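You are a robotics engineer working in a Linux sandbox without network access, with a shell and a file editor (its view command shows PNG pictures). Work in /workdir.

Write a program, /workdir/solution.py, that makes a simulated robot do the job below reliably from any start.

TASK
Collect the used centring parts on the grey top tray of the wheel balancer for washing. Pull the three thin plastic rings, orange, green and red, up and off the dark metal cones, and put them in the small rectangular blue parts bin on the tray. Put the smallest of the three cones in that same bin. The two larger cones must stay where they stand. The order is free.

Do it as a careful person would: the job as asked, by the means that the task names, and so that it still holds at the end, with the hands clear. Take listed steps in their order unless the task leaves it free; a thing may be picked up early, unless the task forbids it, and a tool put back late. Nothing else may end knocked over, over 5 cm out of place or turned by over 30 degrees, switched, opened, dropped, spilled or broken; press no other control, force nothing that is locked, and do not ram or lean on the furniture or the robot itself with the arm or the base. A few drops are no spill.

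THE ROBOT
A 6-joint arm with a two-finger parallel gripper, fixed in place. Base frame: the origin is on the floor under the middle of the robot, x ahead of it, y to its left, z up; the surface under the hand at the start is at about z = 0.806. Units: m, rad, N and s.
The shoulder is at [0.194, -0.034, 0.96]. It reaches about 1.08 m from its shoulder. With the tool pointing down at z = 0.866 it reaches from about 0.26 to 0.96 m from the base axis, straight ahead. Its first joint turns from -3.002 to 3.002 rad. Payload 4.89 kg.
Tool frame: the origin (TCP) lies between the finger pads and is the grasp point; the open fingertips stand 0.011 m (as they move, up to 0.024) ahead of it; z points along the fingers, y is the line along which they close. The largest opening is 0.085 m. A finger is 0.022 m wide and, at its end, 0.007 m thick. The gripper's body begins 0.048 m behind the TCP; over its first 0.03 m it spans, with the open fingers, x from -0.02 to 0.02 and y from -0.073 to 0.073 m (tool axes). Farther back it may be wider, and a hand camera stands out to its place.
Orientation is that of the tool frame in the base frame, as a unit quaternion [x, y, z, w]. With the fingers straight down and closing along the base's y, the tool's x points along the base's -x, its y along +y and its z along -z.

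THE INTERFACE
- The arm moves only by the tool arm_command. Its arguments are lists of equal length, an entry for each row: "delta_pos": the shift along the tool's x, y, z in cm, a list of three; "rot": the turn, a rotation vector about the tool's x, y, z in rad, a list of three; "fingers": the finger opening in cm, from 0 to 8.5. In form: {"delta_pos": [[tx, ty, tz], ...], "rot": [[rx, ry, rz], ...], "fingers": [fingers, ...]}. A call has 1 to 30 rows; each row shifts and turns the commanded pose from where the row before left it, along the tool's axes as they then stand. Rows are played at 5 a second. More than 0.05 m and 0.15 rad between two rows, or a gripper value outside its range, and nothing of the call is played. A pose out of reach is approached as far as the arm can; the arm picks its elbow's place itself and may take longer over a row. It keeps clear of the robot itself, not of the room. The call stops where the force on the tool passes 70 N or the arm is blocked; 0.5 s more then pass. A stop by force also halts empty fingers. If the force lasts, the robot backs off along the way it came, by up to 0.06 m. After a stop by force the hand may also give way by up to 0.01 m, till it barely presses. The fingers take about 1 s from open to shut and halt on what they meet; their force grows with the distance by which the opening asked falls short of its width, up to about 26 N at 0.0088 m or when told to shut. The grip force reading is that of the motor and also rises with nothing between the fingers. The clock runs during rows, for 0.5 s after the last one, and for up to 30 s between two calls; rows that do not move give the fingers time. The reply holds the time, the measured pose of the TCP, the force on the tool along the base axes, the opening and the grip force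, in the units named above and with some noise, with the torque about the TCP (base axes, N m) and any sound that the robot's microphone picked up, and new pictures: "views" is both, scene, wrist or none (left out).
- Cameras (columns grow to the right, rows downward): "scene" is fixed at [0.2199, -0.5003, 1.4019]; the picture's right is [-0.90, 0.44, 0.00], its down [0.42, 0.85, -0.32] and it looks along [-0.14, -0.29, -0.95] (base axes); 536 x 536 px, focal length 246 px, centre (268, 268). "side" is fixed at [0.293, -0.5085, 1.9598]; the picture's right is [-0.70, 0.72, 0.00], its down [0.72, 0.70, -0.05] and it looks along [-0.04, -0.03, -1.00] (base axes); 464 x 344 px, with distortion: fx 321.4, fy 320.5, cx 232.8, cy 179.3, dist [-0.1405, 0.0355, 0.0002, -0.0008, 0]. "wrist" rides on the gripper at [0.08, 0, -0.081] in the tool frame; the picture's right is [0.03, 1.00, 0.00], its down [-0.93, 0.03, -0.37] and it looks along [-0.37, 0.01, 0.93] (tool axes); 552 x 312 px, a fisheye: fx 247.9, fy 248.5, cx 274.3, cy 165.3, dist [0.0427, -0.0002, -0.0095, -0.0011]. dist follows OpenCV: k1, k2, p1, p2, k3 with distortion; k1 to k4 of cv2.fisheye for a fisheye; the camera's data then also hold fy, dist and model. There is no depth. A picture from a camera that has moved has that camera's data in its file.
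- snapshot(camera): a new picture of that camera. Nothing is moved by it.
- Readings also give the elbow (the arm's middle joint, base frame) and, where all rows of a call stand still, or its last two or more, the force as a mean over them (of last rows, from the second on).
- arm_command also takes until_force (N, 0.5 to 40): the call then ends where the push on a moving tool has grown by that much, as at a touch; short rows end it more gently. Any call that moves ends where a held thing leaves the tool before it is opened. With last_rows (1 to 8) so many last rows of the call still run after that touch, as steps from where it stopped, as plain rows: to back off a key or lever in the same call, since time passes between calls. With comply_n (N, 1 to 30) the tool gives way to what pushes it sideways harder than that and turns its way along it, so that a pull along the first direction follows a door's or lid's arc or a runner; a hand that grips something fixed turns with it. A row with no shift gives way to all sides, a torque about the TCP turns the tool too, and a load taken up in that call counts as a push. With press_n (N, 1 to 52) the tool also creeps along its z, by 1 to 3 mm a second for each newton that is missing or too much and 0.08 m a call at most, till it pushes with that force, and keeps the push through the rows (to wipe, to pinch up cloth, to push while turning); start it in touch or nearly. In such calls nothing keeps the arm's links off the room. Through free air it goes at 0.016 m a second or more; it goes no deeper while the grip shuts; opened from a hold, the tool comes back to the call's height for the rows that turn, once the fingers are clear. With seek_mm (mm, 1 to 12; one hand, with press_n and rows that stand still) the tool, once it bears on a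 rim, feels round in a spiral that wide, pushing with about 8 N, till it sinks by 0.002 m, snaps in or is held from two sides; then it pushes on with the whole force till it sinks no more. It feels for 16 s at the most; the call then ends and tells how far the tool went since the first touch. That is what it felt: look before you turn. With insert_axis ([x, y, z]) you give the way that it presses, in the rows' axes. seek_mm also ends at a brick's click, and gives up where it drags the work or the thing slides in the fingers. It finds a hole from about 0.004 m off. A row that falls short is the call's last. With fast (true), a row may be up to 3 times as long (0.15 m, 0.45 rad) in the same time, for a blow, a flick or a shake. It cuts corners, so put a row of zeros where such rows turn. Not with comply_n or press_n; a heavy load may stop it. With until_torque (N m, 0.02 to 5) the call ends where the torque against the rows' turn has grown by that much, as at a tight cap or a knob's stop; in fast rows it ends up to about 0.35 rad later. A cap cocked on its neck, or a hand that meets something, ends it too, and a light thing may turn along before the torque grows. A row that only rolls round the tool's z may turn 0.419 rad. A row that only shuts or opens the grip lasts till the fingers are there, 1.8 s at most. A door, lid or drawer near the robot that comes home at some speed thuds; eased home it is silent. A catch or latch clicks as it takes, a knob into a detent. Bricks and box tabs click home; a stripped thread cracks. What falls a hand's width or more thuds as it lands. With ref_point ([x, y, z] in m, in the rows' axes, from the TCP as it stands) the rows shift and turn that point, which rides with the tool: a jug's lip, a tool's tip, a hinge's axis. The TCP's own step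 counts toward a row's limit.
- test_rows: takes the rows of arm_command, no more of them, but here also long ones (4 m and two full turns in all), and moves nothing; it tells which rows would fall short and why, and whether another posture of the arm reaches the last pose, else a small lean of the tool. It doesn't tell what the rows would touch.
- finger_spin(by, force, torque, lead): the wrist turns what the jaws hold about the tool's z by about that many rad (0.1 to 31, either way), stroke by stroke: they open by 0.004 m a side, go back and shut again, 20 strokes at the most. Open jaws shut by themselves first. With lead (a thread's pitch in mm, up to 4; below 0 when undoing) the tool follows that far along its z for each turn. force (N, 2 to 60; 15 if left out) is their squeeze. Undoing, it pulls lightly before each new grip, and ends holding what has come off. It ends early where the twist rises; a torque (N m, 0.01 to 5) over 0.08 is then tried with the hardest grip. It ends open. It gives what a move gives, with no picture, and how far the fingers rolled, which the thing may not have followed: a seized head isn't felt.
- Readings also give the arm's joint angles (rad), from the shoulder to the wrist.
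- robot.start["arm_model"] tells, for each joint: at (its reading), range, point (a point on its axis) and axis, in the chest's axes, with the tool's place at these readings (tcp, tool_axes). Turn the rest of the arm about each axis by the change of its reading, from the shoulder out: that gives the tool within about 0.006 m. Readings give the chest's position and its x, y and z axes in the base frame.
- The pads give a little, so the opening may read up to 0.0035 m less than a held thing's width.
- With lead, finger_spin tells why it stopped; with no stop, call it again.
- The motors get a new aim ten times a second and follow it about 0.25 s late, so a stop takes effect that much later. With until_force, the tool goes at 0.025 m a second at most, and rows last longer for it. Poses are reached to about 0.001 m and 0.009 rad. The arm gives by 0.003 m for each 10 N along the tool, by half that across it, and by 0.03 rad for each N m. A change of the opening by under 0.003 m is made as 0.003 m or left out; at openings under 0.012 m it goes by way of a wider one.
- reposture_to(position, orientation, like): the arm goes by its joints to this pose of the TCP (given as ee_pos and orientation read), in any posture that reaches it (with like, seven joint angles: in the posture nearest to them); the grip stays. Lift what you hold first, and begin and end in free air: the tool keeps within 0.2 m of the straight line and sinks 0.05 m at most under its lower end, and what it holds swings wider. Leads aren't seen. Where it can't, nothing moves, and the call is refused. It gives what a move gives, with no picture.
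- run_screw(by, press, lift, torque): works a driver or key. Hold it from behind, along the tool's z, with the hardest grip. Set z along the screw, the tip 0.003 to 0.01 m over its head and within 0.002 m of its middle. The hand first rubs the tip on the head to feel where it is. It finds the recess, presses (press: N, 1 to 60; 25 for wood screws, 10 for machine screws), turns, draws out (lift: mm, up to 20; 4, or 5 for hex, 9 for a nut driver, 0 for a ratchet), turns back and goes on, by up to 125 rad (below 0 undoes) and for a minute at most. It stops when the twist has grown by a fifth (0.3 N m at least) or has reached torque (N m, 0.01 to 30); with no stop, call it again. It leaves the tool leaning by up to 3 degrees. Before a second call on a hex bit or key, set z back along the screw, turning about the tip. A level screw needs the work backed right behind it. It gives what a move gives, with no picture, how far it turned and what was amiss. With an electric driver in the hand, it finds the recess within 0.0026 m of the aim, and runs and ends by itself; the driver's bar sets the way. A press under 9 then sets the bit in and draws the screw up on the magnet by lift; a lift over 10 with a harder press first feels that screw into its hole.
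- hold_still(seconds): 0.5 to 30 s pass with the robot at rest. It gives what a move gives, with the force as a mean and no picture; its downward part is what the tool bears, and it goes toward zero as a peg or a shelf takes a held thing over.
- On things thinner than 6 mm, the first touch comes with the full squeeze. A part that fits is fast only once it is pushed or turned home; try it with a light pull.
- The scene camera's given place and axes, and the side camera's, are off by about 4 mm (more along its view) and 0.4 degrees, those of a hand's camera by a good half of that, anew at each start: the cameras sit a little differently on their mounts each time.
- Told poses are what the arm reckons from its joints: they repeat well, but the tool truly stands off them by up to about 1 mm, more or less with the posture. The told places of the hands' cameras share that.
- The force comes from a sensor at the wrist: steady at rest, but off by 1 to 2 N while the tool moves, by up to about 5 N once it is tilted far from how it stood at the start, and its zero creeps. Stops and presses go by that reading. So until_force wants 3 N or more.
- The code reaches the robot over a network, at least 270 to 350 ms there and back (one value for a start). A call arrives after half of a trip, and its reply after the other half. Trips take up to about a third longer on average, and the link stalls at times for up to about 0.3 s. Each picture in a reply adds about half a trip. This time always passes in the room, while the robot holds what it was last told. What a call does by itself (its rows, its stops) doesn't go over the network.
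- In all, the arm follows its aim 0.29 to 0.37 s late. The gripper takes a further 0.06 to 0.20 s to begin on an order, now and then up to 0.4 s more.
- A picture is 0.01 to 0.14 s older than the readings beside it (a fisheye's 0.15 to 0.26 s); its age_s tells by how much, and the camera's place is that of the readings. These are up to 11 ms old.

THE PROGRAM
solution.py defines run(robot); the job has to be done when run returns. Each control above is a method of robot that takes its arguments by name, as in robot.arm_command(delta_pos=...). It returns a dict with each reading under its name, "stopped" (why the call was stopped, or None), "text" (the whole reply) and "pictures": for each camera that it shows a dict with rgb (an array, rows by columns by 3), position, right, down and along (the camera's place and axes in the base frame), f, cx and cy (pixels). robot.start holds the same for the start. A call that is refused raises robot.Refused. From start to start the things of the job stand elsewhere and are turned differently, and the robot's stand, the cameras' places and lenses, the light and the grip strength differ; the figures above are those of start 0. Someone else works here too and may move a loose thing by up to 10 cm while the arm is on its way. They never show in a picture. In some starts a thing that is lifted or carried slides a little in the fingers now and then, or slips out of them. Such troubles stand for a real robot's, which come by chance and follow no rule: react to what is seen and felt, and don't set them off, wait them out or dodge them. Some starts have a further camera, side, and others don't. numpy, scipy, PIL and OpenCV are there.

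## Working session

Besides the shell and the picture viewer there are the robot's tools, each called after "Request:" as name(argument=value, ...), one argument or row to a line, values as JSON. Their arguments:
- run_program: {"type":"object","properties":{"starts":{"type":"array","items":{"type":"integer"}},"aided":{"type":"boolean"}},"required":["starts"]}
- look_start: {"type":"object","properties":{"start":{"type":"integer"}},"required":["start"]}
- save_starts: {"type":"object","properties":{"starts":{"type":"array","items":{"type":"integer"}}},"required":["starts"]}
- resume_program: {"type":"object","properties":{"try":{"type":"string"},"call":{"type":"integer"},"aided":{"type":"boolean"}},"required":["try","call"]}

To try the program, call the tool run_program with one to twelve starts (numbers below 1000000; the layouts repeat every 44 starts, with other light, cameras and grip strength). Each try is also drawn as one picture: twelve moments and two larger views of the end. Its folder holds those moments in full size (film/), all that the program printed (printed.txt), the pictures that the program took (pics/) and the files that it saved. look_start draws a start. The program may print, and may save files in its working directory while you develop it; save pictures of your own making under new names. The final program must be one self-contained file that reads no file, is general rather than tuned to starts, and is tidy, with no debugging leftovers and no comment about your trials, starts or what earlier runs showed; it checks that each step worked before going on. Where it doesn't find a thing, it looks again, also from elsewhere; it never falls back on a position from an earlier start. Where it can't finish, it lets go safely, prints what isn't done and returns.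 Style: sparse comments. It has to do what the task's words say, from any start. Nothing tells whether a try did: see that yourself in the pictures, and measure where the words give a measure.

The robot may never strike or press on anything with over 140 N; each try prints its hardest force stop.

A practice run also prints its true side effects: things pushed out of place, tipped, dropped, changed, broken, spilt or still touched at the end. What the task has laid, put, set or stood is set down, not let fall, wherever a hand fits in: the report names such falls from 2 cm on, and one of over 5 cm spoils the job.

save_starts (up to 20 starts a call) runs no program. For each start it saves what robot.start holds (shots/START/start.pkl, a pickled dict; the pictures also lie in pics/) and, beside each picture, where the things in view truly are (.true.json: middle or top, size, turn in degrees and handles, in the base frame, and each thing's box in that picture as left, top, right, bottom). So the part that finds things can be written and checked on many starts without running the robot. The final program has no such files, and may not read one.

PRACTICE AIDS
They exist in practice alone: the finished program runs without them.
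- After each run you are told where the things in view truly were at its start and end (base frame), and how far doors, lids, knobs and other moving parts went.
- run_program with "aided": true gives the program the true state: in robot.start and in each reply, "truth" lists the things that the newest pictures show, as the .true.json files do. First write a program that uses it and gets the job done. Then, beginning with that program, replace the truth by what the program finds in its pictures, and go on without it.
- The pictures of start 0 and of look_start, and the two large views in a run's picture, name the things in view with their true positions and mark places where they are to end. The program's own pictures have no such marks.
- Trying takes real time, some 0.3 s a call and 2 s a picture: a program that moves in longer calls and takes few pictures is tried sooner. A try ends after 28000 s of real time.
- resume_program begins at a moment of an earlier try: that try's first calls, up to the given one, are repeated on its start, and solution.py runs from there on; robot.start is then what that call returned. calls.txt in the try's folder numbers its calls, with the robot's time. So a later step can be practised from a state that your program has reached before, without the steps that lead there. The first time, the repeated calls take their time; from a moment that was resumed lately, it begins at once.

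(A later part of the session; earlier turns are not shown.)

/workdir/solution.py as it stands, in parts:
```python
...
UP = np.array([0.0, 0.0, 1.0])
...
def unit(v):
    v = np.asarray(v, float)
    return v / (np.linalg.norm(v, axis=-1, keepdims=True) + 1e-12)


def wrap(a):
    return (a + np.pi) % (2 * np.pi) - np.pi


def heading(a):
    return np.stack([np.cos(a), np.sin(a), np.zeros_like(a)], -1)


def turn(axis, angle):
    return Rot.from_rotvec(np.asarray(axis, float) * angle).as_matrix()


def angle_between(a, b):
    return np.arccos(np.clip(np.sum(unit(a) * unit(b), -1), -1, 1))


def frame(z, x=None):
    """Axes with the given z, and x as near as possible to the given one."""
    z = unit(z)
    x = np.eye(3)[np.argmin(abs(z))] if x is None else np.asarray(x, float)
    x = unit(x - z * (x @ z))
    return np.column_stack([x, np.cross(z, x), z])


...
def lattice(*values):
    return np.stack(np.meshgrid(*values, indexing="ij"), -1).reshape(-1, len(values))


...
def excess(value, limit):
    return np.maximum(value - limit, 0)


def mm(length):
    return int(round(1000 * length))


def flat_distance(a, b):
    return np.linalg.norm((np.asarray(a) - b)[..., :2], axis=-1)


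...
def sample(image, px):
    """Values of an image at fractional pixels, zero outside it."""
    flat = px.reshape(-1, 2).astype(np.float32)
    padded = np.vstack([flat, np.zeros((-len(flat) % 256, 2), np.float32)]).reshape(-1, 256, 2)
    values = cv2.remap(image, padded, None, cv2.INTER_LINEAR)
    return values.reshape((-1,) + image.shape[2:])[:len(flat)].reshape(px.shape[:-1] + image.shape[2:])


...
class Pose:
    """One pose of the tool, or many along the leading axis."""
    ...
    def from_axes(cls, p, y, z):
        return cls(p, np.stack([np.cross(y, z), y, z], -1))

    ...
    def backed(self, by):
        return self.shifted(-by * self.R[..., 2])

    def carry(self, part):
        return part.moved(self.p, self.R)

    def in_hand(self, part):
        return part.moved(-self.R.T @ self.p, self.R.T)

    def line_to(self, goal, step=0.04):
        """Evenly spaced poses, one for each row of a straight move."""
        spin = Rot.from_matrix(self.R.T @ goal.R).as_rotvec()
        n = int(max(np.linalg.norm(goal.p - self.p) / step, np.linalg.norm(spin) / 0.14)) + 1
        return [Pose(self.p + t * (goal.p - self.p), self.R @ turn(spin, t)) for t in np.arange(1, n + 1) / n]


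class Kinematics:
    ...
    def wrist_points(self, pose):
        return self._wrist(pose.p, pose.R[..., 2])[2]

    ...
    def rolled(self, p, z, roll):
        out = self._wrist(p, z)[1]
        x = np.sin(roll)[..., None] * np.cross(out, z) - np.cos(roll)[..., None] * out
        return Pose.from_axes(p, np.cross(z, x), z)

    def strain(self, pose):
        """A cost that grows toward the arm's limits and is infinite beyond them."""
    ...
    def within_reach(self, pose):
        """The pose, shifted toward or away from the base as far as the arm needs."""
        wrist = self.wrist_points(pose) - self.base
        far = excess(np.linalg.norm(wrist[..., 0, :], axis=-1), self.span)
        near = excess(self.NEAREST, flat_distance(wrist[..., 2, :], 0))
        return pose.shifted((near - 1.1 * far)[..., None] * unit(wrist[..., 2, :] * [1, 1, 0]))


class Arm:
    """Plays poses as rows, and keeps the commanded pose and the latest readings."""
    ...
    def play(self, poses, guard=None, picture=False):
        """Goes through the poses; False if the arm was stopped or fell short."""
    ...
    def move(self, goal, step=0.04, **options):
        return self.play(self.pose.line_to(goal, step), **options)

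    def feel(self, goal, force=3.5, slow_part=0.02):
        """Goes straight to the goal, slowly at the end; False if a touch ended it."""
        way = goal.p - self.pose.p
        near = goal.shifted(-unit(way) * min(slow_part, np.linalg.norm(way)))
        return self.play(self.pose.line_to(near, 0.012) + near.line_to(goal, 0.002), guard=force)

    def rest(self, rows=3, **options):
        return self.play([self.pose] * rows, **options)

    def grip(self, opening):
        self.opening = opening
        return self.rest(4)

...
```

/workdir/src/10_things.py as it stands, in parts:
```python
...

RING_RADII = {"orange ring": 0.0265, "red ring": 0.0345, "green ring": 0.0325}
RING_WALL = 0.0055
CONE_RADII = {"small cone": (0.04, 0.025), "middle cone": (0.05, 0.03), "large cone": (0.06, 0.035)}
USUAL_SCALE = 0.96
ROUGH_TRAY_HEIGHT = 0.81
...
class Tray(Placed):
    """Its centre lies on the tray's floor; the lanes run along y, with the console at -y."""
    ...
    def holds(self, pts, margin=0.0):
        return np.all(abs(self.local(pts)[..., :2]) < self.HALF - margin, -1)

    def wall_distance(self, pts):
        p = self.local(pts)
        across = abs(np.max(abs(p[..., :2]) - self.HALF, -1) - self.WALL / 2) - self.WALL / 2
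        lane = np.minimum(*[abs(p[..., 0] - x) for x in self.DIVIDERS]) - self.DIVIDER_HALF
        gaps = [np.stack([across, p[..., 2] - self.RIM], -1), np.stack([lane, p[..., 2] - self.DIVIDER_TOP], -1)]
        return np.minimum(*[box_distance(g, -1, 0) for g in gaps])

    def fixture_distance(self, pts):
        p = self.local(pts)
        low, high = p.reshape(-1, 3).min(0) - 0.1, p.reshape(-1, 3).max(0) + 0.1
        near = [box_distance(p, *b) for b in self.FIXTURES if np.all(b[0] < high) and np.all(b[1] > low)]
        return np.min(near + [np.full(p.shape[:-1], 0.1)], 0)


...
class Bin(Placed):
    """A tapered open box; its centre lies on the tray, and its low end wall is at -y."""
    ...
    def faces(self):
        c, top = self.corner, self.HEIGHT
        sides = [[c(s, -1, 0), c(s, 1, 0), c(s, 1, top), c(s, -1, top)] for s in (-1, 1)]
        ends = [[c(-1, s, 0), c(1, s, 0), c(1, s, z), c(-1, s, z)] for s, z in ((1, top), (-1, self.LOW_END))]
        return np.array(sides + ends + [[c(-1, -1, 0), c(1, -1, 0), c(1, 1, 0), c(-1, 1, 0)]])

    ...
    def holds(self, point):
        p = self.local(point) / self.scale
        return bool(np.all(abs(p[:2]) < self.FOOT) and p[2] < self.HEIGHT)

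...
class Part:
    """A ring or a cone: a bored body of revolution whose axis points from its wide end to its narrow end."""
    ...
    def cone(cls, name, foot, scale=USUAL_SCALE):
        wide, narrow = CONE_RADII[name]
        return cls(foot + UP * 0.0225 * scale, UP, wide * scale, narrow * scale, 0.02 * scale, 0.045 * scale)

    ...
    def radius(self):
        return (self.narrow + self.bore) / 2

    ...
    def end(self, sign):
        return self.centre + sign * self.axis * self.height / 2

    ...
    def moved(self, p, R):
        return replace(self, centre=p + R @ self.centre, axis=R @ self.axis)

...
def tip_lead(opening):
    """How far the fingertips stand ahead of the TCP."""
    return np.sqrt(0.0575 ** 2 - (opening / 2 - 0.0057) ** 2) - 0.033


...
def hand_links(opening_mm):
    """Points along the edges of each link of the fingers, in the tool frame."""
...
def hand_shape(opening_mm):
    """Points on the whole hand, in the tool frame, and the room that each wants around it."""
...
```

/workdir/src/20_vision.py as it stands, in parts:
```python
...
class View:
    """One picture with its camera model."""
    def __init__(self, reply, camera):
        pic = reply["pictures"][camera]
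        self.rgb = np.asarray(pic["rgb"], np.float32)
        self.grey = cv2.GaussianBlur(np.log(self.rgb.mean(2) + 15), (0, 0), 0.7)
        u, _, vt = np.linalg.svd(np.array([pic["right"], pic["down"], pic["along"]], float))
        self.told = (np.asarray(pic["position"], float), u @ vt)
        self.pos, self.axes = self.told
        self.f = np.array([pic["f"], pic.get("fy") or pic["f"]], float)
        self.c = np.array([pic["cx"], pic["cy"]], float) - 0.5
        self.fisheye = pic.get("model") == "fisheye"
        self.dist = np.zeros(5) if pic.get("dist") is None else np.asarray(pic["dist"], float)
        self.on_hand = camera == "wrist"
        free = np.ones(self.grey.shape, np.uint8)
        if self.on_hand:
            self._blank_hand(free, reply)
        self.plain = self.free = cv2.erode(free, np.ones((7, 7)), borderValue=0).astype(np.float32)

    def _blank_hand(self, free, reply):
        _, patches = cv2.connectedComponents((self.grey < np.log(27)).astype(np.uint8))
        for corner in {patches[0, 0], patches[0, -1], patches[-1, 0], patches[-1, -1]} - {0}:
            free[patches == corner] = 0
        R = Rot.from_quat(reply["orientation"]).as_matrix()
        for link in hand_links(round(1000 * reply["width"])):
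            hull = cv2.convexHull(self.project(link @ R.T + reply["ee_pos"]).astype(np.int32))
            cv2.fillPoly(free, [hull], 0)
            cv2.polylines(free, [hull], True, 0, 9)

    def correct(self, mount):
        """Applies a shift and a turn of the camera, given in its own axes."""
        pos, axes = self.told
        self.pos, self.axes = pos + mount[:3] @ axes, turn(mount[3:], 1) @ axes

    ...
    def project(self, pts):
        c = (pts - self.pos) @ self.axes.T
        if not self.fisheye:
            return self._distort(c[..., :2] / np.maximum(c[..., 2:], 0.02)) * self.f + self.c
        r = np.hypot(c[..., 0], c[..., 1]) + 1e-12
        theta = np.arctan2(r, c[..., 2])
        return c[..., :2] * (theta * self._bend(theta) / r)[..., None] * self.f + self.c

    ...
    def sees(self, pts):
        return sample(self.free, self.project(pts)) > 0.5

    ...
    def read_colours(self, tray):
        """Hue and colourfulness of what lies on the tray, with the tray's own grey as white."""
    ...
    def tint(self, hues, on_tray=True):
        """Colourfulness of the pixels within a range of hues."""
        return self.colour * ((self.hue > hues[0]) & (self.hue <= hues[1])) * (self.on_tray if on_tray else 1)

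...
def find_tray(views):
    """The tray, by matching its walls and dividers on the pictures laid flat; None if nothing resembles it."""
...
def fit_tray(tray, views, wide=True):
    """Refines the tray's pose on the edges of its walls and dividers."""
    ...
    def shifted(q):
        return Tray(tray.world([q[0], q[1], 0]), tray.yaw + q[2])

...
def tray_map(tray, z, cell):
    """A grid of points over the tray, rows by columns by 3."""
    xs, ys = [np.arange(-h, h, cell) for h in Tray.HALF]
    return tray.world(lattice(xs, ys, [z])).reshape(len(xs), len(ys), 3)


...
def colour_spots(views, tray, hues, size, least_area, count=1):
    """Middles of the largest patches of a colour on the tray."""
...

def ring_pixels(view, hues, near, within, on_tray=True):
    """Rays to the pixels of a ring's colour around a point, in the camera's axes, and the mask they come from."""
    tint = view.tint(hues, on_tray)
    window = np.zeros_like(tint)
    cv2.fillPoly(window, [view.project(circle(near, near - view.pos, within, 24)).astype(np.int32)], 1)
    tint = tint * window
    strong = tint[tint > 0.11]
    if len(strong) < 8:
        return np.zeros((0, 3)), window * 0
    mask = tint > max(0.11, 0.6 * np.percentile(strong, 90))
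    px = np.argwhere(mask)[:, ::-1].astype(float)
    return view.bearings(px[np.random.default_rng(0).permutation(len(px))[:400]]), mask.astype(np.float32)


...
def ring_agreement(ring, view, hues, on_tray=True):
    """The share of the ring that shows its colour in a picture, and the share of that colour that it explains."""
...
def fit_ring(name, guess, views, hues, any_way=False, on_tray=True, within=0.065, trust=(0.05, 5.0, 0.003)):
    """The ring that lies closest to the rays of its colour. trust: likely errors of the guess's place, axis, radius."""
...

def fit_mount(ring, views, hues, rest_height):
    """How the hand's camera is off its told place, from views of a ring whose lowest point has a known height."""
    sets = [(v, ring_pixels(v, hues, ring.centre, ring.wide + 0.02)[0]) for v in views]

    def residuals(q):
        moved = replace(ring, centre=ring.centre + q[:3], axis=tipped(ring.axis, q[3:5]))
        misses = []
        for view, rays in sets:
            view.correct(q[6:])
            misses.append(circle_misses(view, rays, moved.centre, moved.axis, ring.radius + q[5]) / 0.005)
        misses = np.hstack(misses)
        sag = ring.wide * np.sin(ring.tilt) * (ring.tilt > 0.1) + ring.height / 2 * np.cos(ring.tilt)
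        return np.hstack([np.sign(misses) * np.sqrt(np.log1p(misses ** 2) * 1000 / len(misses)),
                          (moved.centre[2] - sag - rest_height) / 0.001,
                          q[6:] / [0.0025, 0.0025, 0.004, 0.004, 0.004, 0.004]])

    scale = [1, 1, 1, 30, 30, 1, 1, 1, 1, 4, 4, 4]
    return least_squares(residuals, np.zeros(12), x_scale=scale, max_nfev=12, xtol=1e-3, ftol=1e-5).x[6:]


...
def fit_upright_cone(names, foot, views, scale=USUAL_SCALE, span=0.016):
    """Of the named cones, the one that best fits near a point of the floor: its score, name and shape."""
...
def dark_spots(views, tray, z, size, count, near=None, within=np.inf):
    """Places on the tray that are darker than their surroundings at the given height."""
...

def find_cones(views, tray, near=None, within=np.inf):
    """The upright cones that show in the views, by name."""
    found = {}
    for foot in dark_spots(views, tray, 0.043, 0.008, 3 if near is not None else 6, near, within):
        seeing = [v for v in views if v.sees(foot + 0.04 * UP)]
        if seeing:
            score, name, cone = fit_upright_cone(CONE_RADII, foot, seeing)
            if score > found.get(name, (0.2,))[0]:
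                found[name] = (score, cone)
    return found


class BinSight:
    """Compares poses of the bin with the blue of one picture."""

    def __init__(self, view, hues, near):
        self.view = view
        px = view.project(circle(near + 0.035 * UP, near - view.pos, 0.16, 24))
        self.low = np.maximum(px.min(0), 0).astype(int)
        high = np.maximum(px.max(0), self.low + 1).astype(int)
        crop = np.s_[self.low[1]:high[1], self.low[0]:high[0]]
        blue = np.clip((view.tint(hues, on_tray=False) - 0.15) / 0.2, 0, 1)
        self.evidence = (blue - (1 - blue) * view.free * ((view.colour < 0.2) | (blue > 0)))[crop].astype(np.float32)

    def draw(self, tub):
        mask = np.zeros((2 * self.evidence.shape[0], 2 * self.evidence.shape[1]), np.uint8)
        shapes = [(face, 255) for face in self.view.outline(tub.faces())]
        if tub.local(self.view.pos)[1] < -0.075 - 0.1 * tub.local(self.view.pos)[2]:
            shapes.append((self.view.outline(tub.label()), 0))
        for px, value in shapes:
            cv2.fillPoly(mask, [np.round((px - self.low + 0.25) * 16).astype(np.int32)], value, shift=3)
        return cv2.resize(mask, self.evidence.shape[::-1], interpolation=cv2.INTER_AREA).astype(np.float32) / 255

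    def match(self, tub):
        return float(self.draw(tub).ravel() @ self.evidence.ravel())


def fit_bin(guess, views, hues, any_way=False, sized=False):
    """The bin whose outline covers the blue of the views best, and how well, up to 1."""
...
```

Request:
run_program(
  starts=[13,31,32,1],
  aided=true,
)

```text
start 13: the program ran to its end; ended at 2 s after 5 calls; force stops 0; side effects: none; picture: runs/008_start13/film.png
truly, at the start (base frame, m): hub ring middle [0.249, -0.634, 0.811], turned 47.0 degrees; blue weight bin top [0.135, -0.54, 0.809], turned 177.0 degrees; hub ring middle [0.622, -0.518, 0.853], turned -13.0 degrees; hub ring middle [0.031, -0.341, 0.811], turned 118.0 degrees; blue weight bin middle [0.135, -0.54, 0.841], turned 177.0 degrees; eighty millimetre centring cone middle [0.102, -0.345, 0.827], turned -95.0 degrees; one hundred millimetre centring cone middle [0.272, -0.549, 0.827], turned -7.0 degrees; one hundred twenty millimetre centring cone middle [0.618, -0.504, 0.827], turned -105.0 degrees
truly, at the end (base frame, m): hub ring middle [0.249, -0.634, 0.811], turned 47.0 degrees; blue weight bin top [0.135, -0.54, 0.809], turned 177.0 degrees; hub ring middle [0.622, -0.518, 0.853], turned -13.0 degrees; hub ring middle [0.031, -0.341, 0.811], turned 118.0 degrees; blue weight bin middle [0.135, -0.54, 0.841], turned 177.0 degrees; eighty millimetre centring cone middle [0.102, -0.345, 0.827], turned -95.0 degrees; one hundred millimetre centring cone middle [0.272, -0.549, 0.827], turned -7.0 degrees; one hundred twenty millimetre centring cone middle [0.618, -0.504, 0.827], turned -105.0 degrees
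 0.3:-1.97 0.5:-2.02 0.8:-2.25 span 0.8227 span 0.8216 0.81 -0.806 -0.808

start 31: the program ran to its end; ended at 2 s after 5 calls; force stops 0; side effects: none; picture: runs/008_start31/film.png
truly, at the start (base frame, m): hub ring middle [0.365, -0.341, 0.829], turned 32.0 degrees; blue weight bin top [0.229, -0.649, 0.806], turned 171.0 degrees; hub ring middle [0.662, -0.449, 0.85], turned 155.0 degrees; hub ring middle [0.097, -0.325, 0.827], turned 20.0 degrees; blue weight bin middle [0.229, -0.649, 0.838], turned 171.0 degrees; eighty millimetre centring cone middle [0.143, -0.383, 0.824], turned -8.0 degrees; one hundred millimetre centring cone middle [0.39, -0.378, 0.824], turned -123.0 degrees; one hundred twenty millimetre centring cone middle [0.666, -0.459, 0.824], turned 84.0 degrees; wide wheel balancer distance arm middle [0.031, -0.375, 0.805], slid to -0.0 (shut 0.0, open 0.18)
truly, at the end (base frame, m): hub ring middle [0.365, -0.341, 0.829], turned 32.0 degrees; blue weight bin top [0.229, -0.649, 0.806], turned 171.0 degrees; hub ring middle [0.662, -0.449, 0.85], turned 155.0 degrees; hub ring middle [0.097, -0.325, 0.827], turned 20.0 degrees; blue weight bin middle [0.229, -0.649, 0.838], turned 171.0 degrees; eighty millimetre centring cone middle [0.143, -0.383, 0.824], turned -8.0 degrees; one hundred millimetre centring cone middle [0.39, -0.378, 0.824], turned -123.0 degrees; one hundred twenty millimetre centring cone middle [0.666, -0.459, 0.824], turned 84.0 degrees; wide wheel balancer distance arm middle [0.031, -0.375, 0.805], slid to -0.0 (shut 0.0, open 0.18)
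truly, parts that move: wide wheel balancer distance arm slides from 0 (shut) to 180 (open) mm: -0 at the start, -0 to -0 on the way, -0 at the end
 0.3:-1.97 0.5:-2.02 0.8:-2.25 span 0.8210 span 0.8216 0.81 -1.844 -1.843

start 32: the program ran to its end; ended at 2 s after 5 calls; force stops 0; side effects: none; picture: runs/008_start32/film.png
truly, at the start (base frame, m): hub ring middle [0.509, -0.63, 0.864], turned 130.0 degrees; blue weight bin top [0.23, -0.773, 0.82], turned -92.0 degrees; hub ring middle [0.66, -0.415, 0.864], turned 149.0 degrees; hub ring middle [0.102, -0.342, 0.822], turned 3.0 degrees; blue weight bin middle [0.23, -0.773, 0.852], turned -92.0 degrees; eighty millimetre centring cone middle [0.166, -0.329, 0.838], turned 99.0 degrees; one hundred millimetre centring cone middle [0.507, -0.628, 0.838], turned 26.0 degrees; one hundred twenty millimetre centring cone middle [0.664, -0.426, 0.838], turned 52.0 degrees; wide wheel balancer distance arm middle [0.046, -0.316, 0.82], slid to -0.0 (shut 0.0, open 0.18)
truly, at the end (base frame, m): hub ring middle [0.509, -0.63, 0.864], turned 130.0 degrees; blue weight bin top [0.23, -0.773, 0.82], turned -92.0 degrees; hub ring middle [0.66, -0.415, 0.864], turned 149.0 degrees; hub ring middle [0.102, -0.342, 0.822], turned 3.0 degrees; blue weight bin middle [0.23, -0.773, 0.852], turned -92.0 degrees; eighty millimetre centring cone middle [0.166, -0.329, 0.838], turned 99.0 degrees; one hundred millimetre centring cone middle [0.507, -0.628, 0.838], turned 26.0 degrees; one hundred twenty millimetre centring cone middle [0.664, -0.426, 0.838], turned 52.0 degrees; wide wheel balancer distance arm middle [0.046, -0.316, 0.82], slid to -0.0 (shut 0.0, open 0.18)
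truly, parts that move: wide wheel balancer distance arm slides from 0 (shut) to 180 (open) mm: -0 at the start, -0 to -0 on the way, -0 at the end
 0.3:-1.97 0.5:-2.02 0.8:-2.22 span 0.8210 span 0.8199 0.8099 -1.651 -1.651

start 1: the program ran to its end; ended at 3 s after 8 calls; force stops 0; side effects: none; picture: runs/008_start1/film.png
truly, at the start (base frame, m): hub ring middle [0.464, -0.508, 0.848], turned 174.0 degrees; blue weight bin top [0.802, -0.534, 0.823], turned -49.0 degrees; hub ring middle [0.417, -0.105, 0.868], turned 161.0 degrees; hub ring middle [0.474, -0.76, 0.843], turned 6.0 degrees; blue weight bin middle [0.802, -0.534, 0.856], turned -49.0 degrees; eighty millimetre centring cone middle [0.491, -0.8, 0.841], turned -59.0 degrees; one hundred millimetre centring cone middle [0.454, -0.548, 0.841], turned 85.0 degrees; one hundred twenty millimetre centring cone middle [0.428, -0.104, 0.841], turned 54.0 degrees; wide wheel balancer start button middle [0.732, -0.048, 0.899], slid to -0.0 (shut 0.0, open 0.004); wide wheel balancer stop button middle [0.782, -0.097, 0.899], slid to -0.0 (shut 0.0, open 0.004)
truly, at the end (base frame, m): hub ring middle [0.464, -0.508, 0.848], turned 174.0 degrees; blue weight bin top [0.802, -0.534, 0.823], turned -49.0 degrees; hub ring middle [0.417, -0.105, 0.868], turned 161.0 degrees; hub ring middle [0.474, -0.76, 0.843], turned 6.0 degrees; blue weight bin middle [0.802, -0.534, 0.856], turned -49.0 degrees; eighty millimetre centring cone middle [0.491, -0.8, 0.841], turned -59.0 degrees; one hundred millimetre centring cone middle [0.454, -0.548, 0.841], turned 85.0 degrees; one hundred twenty millimetre centring cone middle [0.428, -0.104, 0.841], turned 54.0 degrees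; wide wheel balancer start button middle [0.732, -0.048, 0.899], slid to -0.0 (shut 0.0, open 0.004); wide wheel balancer stop button middle [0.782, -0.097, 0.899], slid to -0.0 (shut 0.0, open 0.004)
truly, parts that move: wide wheel balancer start button slides from 0 (shut) to 4 (open) mm: -0 at the start, -0 to -0 on the way, -0 at the end; wide wheel balancer stop button slides from 0 (shut) to 4 (open) mm: -0 at the start, -0 to -0 on the way, -0 at the end
 0.3:-1.97 0.5:-2.02 0.8:-2.22 0.3:1.02 0.5:2.20 0.8:2.17 span 0.8226 span 0.8216 0.8099 -0.71 -0.71
```

```bash
cd /workdir && cat > src/40_plan.py <<'E'


# ---------------------------------------------------------------- planning

TRAVEL_HEIGHT = 0.098
APPROACH = 0.06
RING_OPENING, CONE_OPENING = 0.028, 0.04


@dataclass
class Grasp:
    pose: Pose
    opening: float
    held: Part
    cost: float


@dataclass
class Release:
    pose: Pose
    opening: float
    fall: float


def cheapest(known_cost, further_cost):
    """Index and cost of the best option; the further cost is reckoned only for those that can still win."""
    order = np.argsort(known_cost)[:min(np.isfinite(known_cost).sum(), 30000)]
    best, least = None, np.inf
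    for ids in np.array_split(order, len(order) // 80 + 1):
        if not len(ids) or known_cost[ids[0]] >= least:
            break
        cost = known_cost[ids] + further_cost(ids)
        if cost.min() < least:
            best, least = ids[cost.argmin()], cost.min()
    return best, least


def tightness(gap, least, ample):
    return np.where(gap < least, np.inf, 1.5 * (excess(ample, gap) / ample) ** 2)


def orientations(leans, rolls):
    """Tool axes for each roll, pointing down and leaning to twelve sides by each of the leans."""
    down = Pose.from_axes(None, heading(np.asarray(rolls) + np.pi / 2), np.tile(-UP, (len(rolls), 1))).R
    lean, side = lattice(np.radians(leans), np.arange(12) * np.pi / 6).T
    tips = Rot.from_rotvec(np.vstack([np.zeros(3), lean[:, None] * heading(side + rolls[0])])).as_matrix()
    return (tips[:, None] @ down).reshape(-1, 3, 3)


def wall_grasps(part):
    """Poses that pinch the part's wall, or its two faces; the part in the hand for each; and their costs."""
    ring, steep = part.is_ring, abs(part.axis[2]) < 0.6
    pitches = np.arange(-40, 41, 10) if ring else np.arange(-20, 21, 10)
    slants = [-16, -8, 0, 8, 16, 24] + [75, 90, 105] * int(steep)
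    pasts = [0.007, 0.005, 0.0035, 0.002, 0.0005, -0.001] if ring else [0.006, 0.002, -0.002, -0.006]
    face, around, pitch, slant, flip, past = lattice(
        (-1, 1), np.arange(24) * np.pi / 12, np.radians(pitches), np.radians(slants), (-1, 1), pasts).T[..., None]
    by_faces = slant > 1
    normal, outward = face * part.axis, heading(around[:, 0]) @ frame(part.axis, (0.01, 0, 1)).T
    tangent = np.cross(normal, outward)
    y = outward * np.cos(slant) - normal * np.sin(slant)
    z = tangent * np.sin(pitch) - (normal * np.cos(slant) + outward * np.sin(slant)) * np.cos(pitch)
    wall = part.radius - 0.003 if ring else part.radius + np.where(face > 0, 0.004, 0.005)
    offset = np.where(by_faces, part.radius - 0.005, wall) * outward - 0.01 * np.sin(pitch) * tangent * ring
    poses = Pose.from_axes(part.centre + offset + (past - tip_lead(0.012)) * z, flip * y, z)

    skew = slant - by_faces * np.pi / 2
    cost = 1.5 * pitch ** 2 + np.where(skew < 0, 8, 3) * skew ** 2 + 2.5 * by_faces
    cost = cost + ((pasts[0] - past) / (0.01 if ring else 0.014)) ** 2
    if ring and part.tilt < 0.2:
        cost = np.where(past > part.height / 2 - 0.001, np.inf, cost)

    def held(i):
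        squared = turn(tangent[i], skew[i, 0])
        return poses[i].in_hand(replace(part, centre=part.centre + offset[i] - squared @ offset[i], axis=squared @ part.axis))

    return poses, held, cost[:, 0]


class Planner:
    """Chooses poses and routes that the arm reaches and that keep the hand clear of the balancer and the things."""

    def __init__(self, arm, tray, camera):
        self.arm, self.kin, self.tray = arm, arm.kin, tray
        self.eye, self.eye_axes = camera

    def gap(self, sweep, pts, room, things=()):
        """For each option, the least distance of the points from anything but the floor over the poses of a sweep."""
        least = np.full(len(sweep[0].p), 0.02)
        for poses in sweep:
            live = least > 0
            world = poses[live].world(pts)
            gap = np.full(world.shape[:2], 0.04)
            local = self.tray.local(world)
            tests = [(self.tray.wall_distance, local[..., 2] < Tray.RIM + 0.03),
                     (self.tray.fixture_distance, abs(local[..., 1]) > 0.28)]
            tests += [(t.distance, flat_distance(world, t.centre) < t.extent + 0.03) for t in things]
            for distance, near in tests:
                if near.any():
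                    gap[near] = np.minimum(gap[near], distance(world[near]))
            least[live] = np.minimum(least[live], (gap - room).min(1))
        return least

    def wrist_gap(self, poses):
        wrist = self.kin.wrist_points(poses)
        return np.minimum(self.tray.fixture_distance(wrist), wrist[..., 2] - self.tray.centre[2] - 0.06).min(-1) - 0.06

    def lowest(self, poses, pts, room=0):
        return (poses.R[..., 2, :] @ pts.T - room).min(-1) + poses.p[..., 2] - self.tray.centre[2]

    def effort(self, poses):
        rolling = abs(self.kin.roll(poses) - self.kin.roll(self.arm.pose))
        return self.kin.strain(poses) + np.where(poses.lean < 1.1, 0.6 * poses.lean ** 2, np.inf) + 0.02 * rolling

    def route(self, goal, held=None, step=0.04):
        """Poses that rise above everything on the tray, cross to the goal and sink to it."""
        start, kin = self.arm.pose, self.kin
        pts = hand_shape(mm(self.arm.width))[0]
        pts = pts if held is None else np.vstack([pts, held.rims])
        rolls, zs = (kin.roll(start), kin.roll(goal)), (start.R[:, 2], goal.R[:, 2])
        turning = abs(rolls[1] - rolls[0]) + angle_between(*zs)
        n = 2 + int(max(np.linalg.norm(goal.p - start.p) / step, turning / 0.12) / 3)
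        way = kin.rolled(np.linspace(start.p, goal.p, n), unit(np.linspace(*zs, n)), np.linspace(*rolls, n))
        way = way.shifted(excess(TRAVEL_HEIGHT, self.lowest(way, pts))[:, None] * UP)
        for _ in range(30):
            way = kin.within_reach(way)
            close = np.minimum(self.tray.fixture_distance(way.world(pts)).min(1), self.wrist_gap(way)) < 0.03
            if not close.any():
                break
            way = way.shifted(0.005 * close[:, None] * (self.tray.axes[:, 1] + UP))
        stops = [start] + [way[i] for i in range(n)] + [goal]
        return [pose for a, b in zip(stops, stops[1:]) for pose in a.line_to(b, step)]

    def viewpoint(self, target, height, earlier=(), other_rolls=()):
        """A pose from which the hand's camera sees the target, from another side than the earlier views did."""
        axes = orientations((12, 24, 36), np.arange(12) * np.pi / 6)
        bearings = unit(lattice((-0.42, 0, 0.42), (-0.1,), (1,))) @ self.eye_axes
        i, j = lattice(range(len(axes)), range(len(bearings))).T
        sight = np.einsum("nij,nj->ni", axes[i], bearings[j])
        rise = self.tray.centre[2] + height - target[2]
        poses = Pose(target - sight * rise / np.maximum(-sight[:, 2:], 0.3) - axes[i] @ self.eye, axes[i])
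        cost = self.effort(poses) + 2 * excess(angle_between(sight, -UP), 0.55) ** 2
        cost += 0.1 * np.linalg.norm(poses.p - self.arm.pose.p, axis=1)
        for view in earlier:
            cost += 4 * excess(0.7, angle_between(sight, target - view.pos)) ** 2
        for roll in other_rolls:
            cost += 0.5 * (1 + np.cos(self.kin.roll(poses) - roll))
        pts, room = hand_shape(mm(self.arm.opening))

        def crowding(ids):
            gap = np.minimum(self.gap([poses[ids]], pts, room), self.wrist_gap(poses[ids]))
            return np.where((gap < 0.015) | (self.lowest(poses[ids], pts) < TRAVEL_HEIGHT), np.inf, 0)

        best, _ = cheapest(cost, crowding)
        return None if best is None else poses[best]

    def grasp(self, part, others, failed=()):
        poses, held, cost = wall_grasps(part)
        cost = cost + self.effort(poses) + self.kin.strain(poses.backed(APPROACH)) + self.kin.strain(poses.shifted(0.03 * UP))
        for pose in failed:
            cost = cost + 1.5 * np.exp(-np.sum((poses.p - pose.p) ** 2, 1) / 0.02 ** 2)
        found = []
        for opening, surcharge in ((RING_OPENING, 0), (0.02, 0.4)) if part.is_ring else ((CONE_OPENING, 0), (0.065, 1)):
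            pts, room = hand_shape(mm(opening))
            usable = np.isfinite(cost)
            usable[usable] = self.lowest(poses[usable], pts, room) > 0.001

            def crowding(ids):
                at = poses[ids]
                sweep = [at.backed(d) for d in (0.006, 0.02, 0.04, APPROACH)] + [at.backed(APPROACH).shifted(0.03 * UP)]
                resting = np.minimum(self.gap([at], pts, room, others), self.wrist_gap(at))
                own = np.min([part.distance(p.world(pts)).min(1) for p in (at, sweep[1])], 0)
                return (tightness(self.gap(sweep, pts, room, others), 0.001, 0.008) + tightness(own, 0.0005, 0.005)
                        + np.where(resting < 0.0005, np.inf, 0))

            limit = min([g.cost for g in found], default=np.inf)
            best, total = cheapest(np.where(usable & (cost + surcharge < limit), cost + surcharge, np.inf), crowding)
            if best is not None:
                found.append(Grasp(poses[best], opening, held(best), total))
        return min(found, key=lambda g: g.cost, default=None)

    def release(self, held, spots, spot_costs, others, yaw, leans=(6, 12, 18, 24, 30, 36)):
        """The pose that sets the held part down on one of the spots, as level and as low as there is room for."""
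        axes = orientations(leans, yaw + np.arange(24) * np.pi / 12)
        sag = -(axes[:, 2] @ (held.rims - held.centre).T).min(1)
        keep = sag < sag.min() + 0.02
        axes, sag = axes[keep], sag[keep]
        i, j, k = lattice(range(len(axes)), range(len(spots)), range(5)).T
        height = sag[i] + np.array([0, 0.004, 0.009, 0.016, 0.028])[k]
        poses = Pose(spots[j] + height[:, None] * UP - (axes @ held.centre)[i], axes[i])
        fall = height - held.height / 2
        cost = spot_costs[j] + 40 * fall + (fall / 0.015) ** 2 + self.effort(poses) + self.kin.strain(poses.shifted(0.07 * UP))
        opening = max(self.arm.width + 0.011, 0.016)
        pts, room = hand_shape(mm(opening))
        walls = [t for t in others if isinstance(t, Bin)]

        def crowding(ids):
            at = poses[ids]
            sweep = [at.shifted(d * UP) for d in (0.002, 0.02, 0.04, 0.06)]
            blocked = (self.lowest(at, pts, room) < 0) | (self.wrist_gap(at) < 0)
            return (tightness(self.gap(sweep, pts, room, others), 0.0015, 0.007) + np.where(blocked, np.inf, 0)
                    + tightness(self.gap([at], held.rims, 0, walls), 0, 0.003))

        best, _ = cheapest(cost, crowding)
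        return None if best is None else Release(poses[best], opening, fall[best])
E
cat > src/50_job.py <<'E'


# ---------------------------------------------------------------- the job

ORDER = ("orange ring", "green ring", "red ring", "small cone")
CLOSE, HIGH = 0.215, 0.36


class GiveUp(Exception):
    pass


class Job:
    def __init__(self, robot):
        self.robot, self.arm = robot, Arm(robot)
        self.fixed_cameras = [c for c in robot.start["pictures"] if c != "wrist"]
        eye, axes = View(robot.start, "wrist").told
        start = self.arm.pose
        self.plan = Planner(self.arm, None, ((eye - start.p) @ start.R, axes @ start.R))
        self.mount = np.zeros(6)
        self.hues = {"red ring": (-25, 11.5), "orange ring": (11.5, 50), "green ring": (90, 170), "bin": (200, 245)}
        self.radii = dict(RING_RADII)
        self.bin = None
        self.last_seen = {}
        self.stored = {}
        self.held = None

    @property
    def tray(self):
        return self.plan.tray

    def on_floor(self, point, height=0.0):
        return np.array([point[0], point[1], self.tray.centre[2] + height])

    # ------------------------------------------------------------ looking

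    def fixed_views(self):
        views = [View(self.robot.snapshot(camera=c), c) for c in self.fixed_cameras]
        for view in views:
            view.read_colours(self.tray)
        return views

    def hand_view(self):
        if "wrist" not in (self.arm.reply.get("pictures") or {}):
            self.arm.rest(1, picture=True)
        view = View(self.arm.reply, "wrist")
        view.correct(self.mount)
        view.read_colours(self.tray)
        return view

    def travel(self, goal, picture=False):
        heavy = self.held is not None and not self.held.is_ring
        return self.arm.play(self.plan.route(goal, self.held, 0.03 if heavy else 0.04), picture=picture)

    def look(self, target, height=CLOSE, earlier=(), other_rolls=()):
        """A picture of the target from the hand, or of a place on the way to it if it cannot be faced."""
        home = self.arm.kin.base + 0.6 * unit((self.tray.centre - self.arm.kin.base) * [1, 1, 0])
        for share in (0, 0.15, 0.3, 0.6, 1):
            pose = self.plan.viewpoint(target + share * (home - target) * [1, 1, 0], height, earlier, other_rolls)
            if pose is not None:
                self.travel(pose, picture=True)
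                break
        return self.hand_view()

    def spots(self, name, views):
        """Places where the thing may be, the likeliest first."""
        if name == "bin":
            return colour_spots(views, self.tray, self.hues[name], 0.05, 2e-3)
        if name in RING_RADII:
            return colour_spots(views, self.tray, self.hues[name], 0.03, 1e-4, 2)
        cones = find_cones(views, self.tray)
        return [cones[name].centre] if name in cones else []

    def leads(self, name):
        """Where the thing was last seen, then what the fixed cameras suggest, then what a round over the tray does."""
        if name in self.last_seen:
            yield self.last_seen[name]
            yield from self.spots(name, [self.look(self.last_seen[name], HIGH)])
        yield from self.spots(name, self.fixed_views())
        for place in self.tray.world(lattice((-0.25, 0, 0.25), (0.2, -0.18), (0,))):
            yield from self.spots(name, [self.look(place, HIGH)])

    def see_ring(self, name, views, near, within):
        """The ring as the views show it near a point, with the worst of its agreements with them."""
        hues = self.hues[name]
        spots = [p for p in self.spots(name, views) if flat_distance(p, near) < within]
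        ring = spots and fit_ring(name, Part.ring(name, spots[0], UP, self.radii[name]), views, hues, any_way=True)
        if not ring:
            return None, 0.0
        return ring, min(min(shown / 0.45, explained / 0.8) for shown, explained in (ring_agreement(ring, v, hues) for v in views))

    def see(self, name, views, near, within):
        if name in RING_RADII:
            ring, agreement = self.see_ring(name, views, near, within)
            return ring if agreement > (1 if len(views) > 1 else 0.5) else None
        return find_cones(views, self.tray, near, within, self.bin.scale).get(name)

    def locate(self, name):
        """The part and two close views that agree on it, or None."""
        for lead in self.leads(name):
            views = [self.look(lead)]
            for _ in range(3):
                rough = self.see(name, views[-1:], lead, 0.2)
                if rough is None:
                    break
                lead = self.on_floor(rough.centre, np.clip(rough.centre[2] - self.tray.centre[2], 0.005, 0.05))
                views.append(self.look(lead, earlier=views))
                for other in views[-2::-1]:
                    part = self.see(name, [other, views[-1]], lead, 0.05)
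                    if part is not None:
                        self.last_seen[name] = part.centre
                        return part, [other, views[-1]]
        return None

    def neighbours(self, name, near, views):
        """Everything else that the views show around a point."""
        things = [c for n, c in find_cones(views, self.tray, near, 0.2, self.bin.scale).items() if n != name]
        for other in set(RING_RADII) - {name} - set(self.stored):
            ring, agreement = self.see_ring(other, views, near, 0.16)
            things += [ring] * int(agreement > 0.6)
        if any(flat_distance(p, near) < 0.25 for p in self.spots("bin", views)):
            self.update_bin(views)
        return things + [self.bin]

    def update_bin(self, views, sized=True):
        """Fits the bin anew; False if the views do not show it well."""
        hues, tub, score = self.hues["bin"], None, 0
        if self.bin is not None:
            tub, score = fit_bin(self.bin, views, hues, sized=sized)
        if score < 0.93:
            for spot in self.spots("bin", views):
                guess = Bin(self.on_floor(spot), 0, self.bin.scale if self.bin else USUAL_SCALE)
                tub, score = max((tub, score), fit_bin(guess, views, hues, any_way=True, sized=sized), key=lambda f: f[1])
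        if score < 0.85 or max(v.sees(tub.faces()).mean() for v in views) < 0.6:
            return False
        self.bin, self.last_seen["bin"] = tub, tub.centre + 0.04 * UP
        return True

    def find_bin(self):
        for lead in self.leads("bin"):
            first = self.look(lead, 0.29)
            for spot in self.spots("bin", [first]):
                if self.update_bin([first, self.look(spot, 0.29, [first])], sized=False):
                    return
        raise GiveUp("the blue bin was not found")

    # ------------------------------------------------------------ getting ready

    def survey(self):
        views = [View(self.robot.start, c) for c in self.fixed_cameras]
        tray = find_tray(views)
        for swing in (0.5, -0.5):
            if tray is None:
                base, pose = self.arm.kin.base, self.arm.pose
                aside = turn(UP, -np.sign(pose.p[1]) * swing)
                self.arm.move(Pose(base + aside @ (pose.p - base) + 0.05 * UP, aside @ pose.R), picture=True)
                views = [View(self.robot.snapshot(camera=c), c) for c in self.fixed_cameras]
                tray = find_tray(views) or find_tray(views + [View(self.arm.reply, "wrist")])
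        if tray is None:
            raise GiveUp("the balancer's tray was not found")
        self.plan.tray = tray
        for view in views:
            view.read_colours(tray)
        split = warm_split(views, tray)
        if split is not None:
            self.hues.update({"red ring": (-25, split), "orange ring": (split, 50)})
        for name in ORDER + ("bin",):
            for spot in self.spots(name, views)[:1]:
                self.last_seen[name] = spot

    def free_spots(self, near, views, radius):
        """Points of the floor around which the views show nothing but bare tray."""
        grid = bare_places(views, self.tray, radius)
        return grid[np.argsort(flat_distance(grid, near))]

    def touch_floor(self, near, views):
        """The height of the tray's floor, felt with the shut fingers."""
        arm, kin = self.arm, self.arm.kin
        for spot in self.free_spots(near, views, 0.05):
            above = kin.rolled(spot + (tip_lead(0) + 0.035) * UP, -UP, kin.roll(arm.pose))
            if kin.strain(above) > 0.2:
                continue
            arm.opening = 0.0
            self.travel(above)
            touched = not arm.feel(above.shifted(-0.06 * UP), 3, 0.045)
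            arm.rest()
            height = arm.measured.p[2] - tip_lead(0)
            arm.move(above)
            arm.opening = RING_OPENING
            return height if touched and abs(height - spot[2]) < 0.022 else None
        return None

    def calibrate(self):
        """Feels the floor's height, and learns from four views of a ring how the hand's camera sits."""
        def awkwardness(name):
            return abs(flat_distance(self.last_seen[name], self.arm.kin.base) - 0.6) if name in self.last_seen else 1

        self.arm.opening = RING_OPENING
        for name in 2 * sorted(RING_RADII, key=awkwardness):
            found = self.locate(name)
            if found is None:
                continue
            ring, views = found
            rolls = [self.arm.kin.roll(self.arm.pose)]
            for _ in range(2):
                views.append(self.look(ring.centre, earlier=views, other_rolls=rolls))
            ring = self.see(name, views, ring.centre, 0.05)
            floor = None if ring is None else self.touch_floor(ring.centre, views)
            if floor is None:
                continue
            self.plan.tray = Tray(np.append(self.tray.centre[:2], floor), self.tray.yaw)
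            self.mount = fit_mount(ring, views, self.hues[name], floor)
            for view in views:
                view.correct(self.mount)
            self.plan.tray = fit_tray(self.tray, views)
            return
        raise GiveUp("no ring could be measured")

    # ------------------------------------------------------------ picking

    def settled(self, ring, things):
        """A ring that lies about flat is taken to rest exactly on the floor or on a cone."""
        tops = [t.end(1)[2] for t in things if isinstance(t, Part) and flat_distance(t.centre, ring.centre) < t.narrow]
        for level in [self.tray.centre[2]] + tops:
            if ring.tilt < 0.08 and abs(ring.end(-1)[2] - level) < 0.003:
                return replace(ring, centre=np.append(ring.centre[:2], level + ring.height / 2), axis=UP)
        return ring

    def still_there(self, name, part, view):
        if part.is_ring:
            again = fit_ring(name, part, [view], self.hues[name], within=part.wide + 0.02, trust=(0.004, 0.3, 0.0005))
            if again is None or ring_agreement(again, view, self.hues[name])[0] < 0.35:
                return False
        else:
            score, _, again = fit_upright_cone([name], part.end(-1), [view], self.bin.scale)
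            if score < 0.15:
                return False
        return np.linalg.norm(np.cross(again.centre - part.centre, unit(part.centre - view.pos))) < 0.004

    def holding(self):
        return self.arm.width > (0.0012 if self.held.is_ring else 0.006)

    def pick(self, name, part, grasp):
        """Takes the part up; False if it has moved or does not come along."""
        arm = self.arm
        hover = grasp.pose.backed(APPROACH)
        arm.opening = grasp.opening
        rise = excess(TRAVEL_HEIGHT - 0.01, self.plan.lowest(hover, hand_shape(mm(grasp.opening))[0]))
        if not self.travel(arm.kin.within_reach(hover.shifted(rise * UP)), picture=True):
            return False
        if not self.still_there(name, part, self.hand_view()):
            return False
        if arm.move(hover, 0.012, guard=5):
            arm.feel(grasp.pose)
        if np.linalg.norm(arm.pose.p - grasp.pose.p) < (0.003 if part.is_ring else 0.008):
            arm.grip(0.0)
            self.held = grasp.held
            if self.holding():
                arm.move(arm.pose.shifted(0.03 * UP), 0.005, guard=15)
                arm.rest()
            if self.holding():
                return True
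            self.held = None
            arm.grip(grasp.opening)
        arm.move(arm.pose.backed(0.04), 0.015)
        return False

    # ------------------------------------------------------------ placing

    def view_with_load(self, name):
        """A picture from the hand, from which a held ring's place in the fingers is taken anew."""
        view, hand = self.hand_view(), self.arm.measured
        part = hand.carry(self.held)
        if part.is_ring:
            hues = self.hues[name]
            ring = fit_ring(name, part, [view], hues, on_tray=False, within=part.wide + 0.02, trust=(0.004, 0.3, 0.0003))
            if ring is not None and min(ring_agreement(ring, view, hues, on_tray=False)) > 0.6:
                part, self.held = ring, hand.in_hand(ring)
        else:
            view.hide(part)
        return view

    def bin_spots(self, name):
        """Places for the part in the bin and their costs: two rings side by side, then the third, then the cone."""
        tub, part = self.bin, self.held
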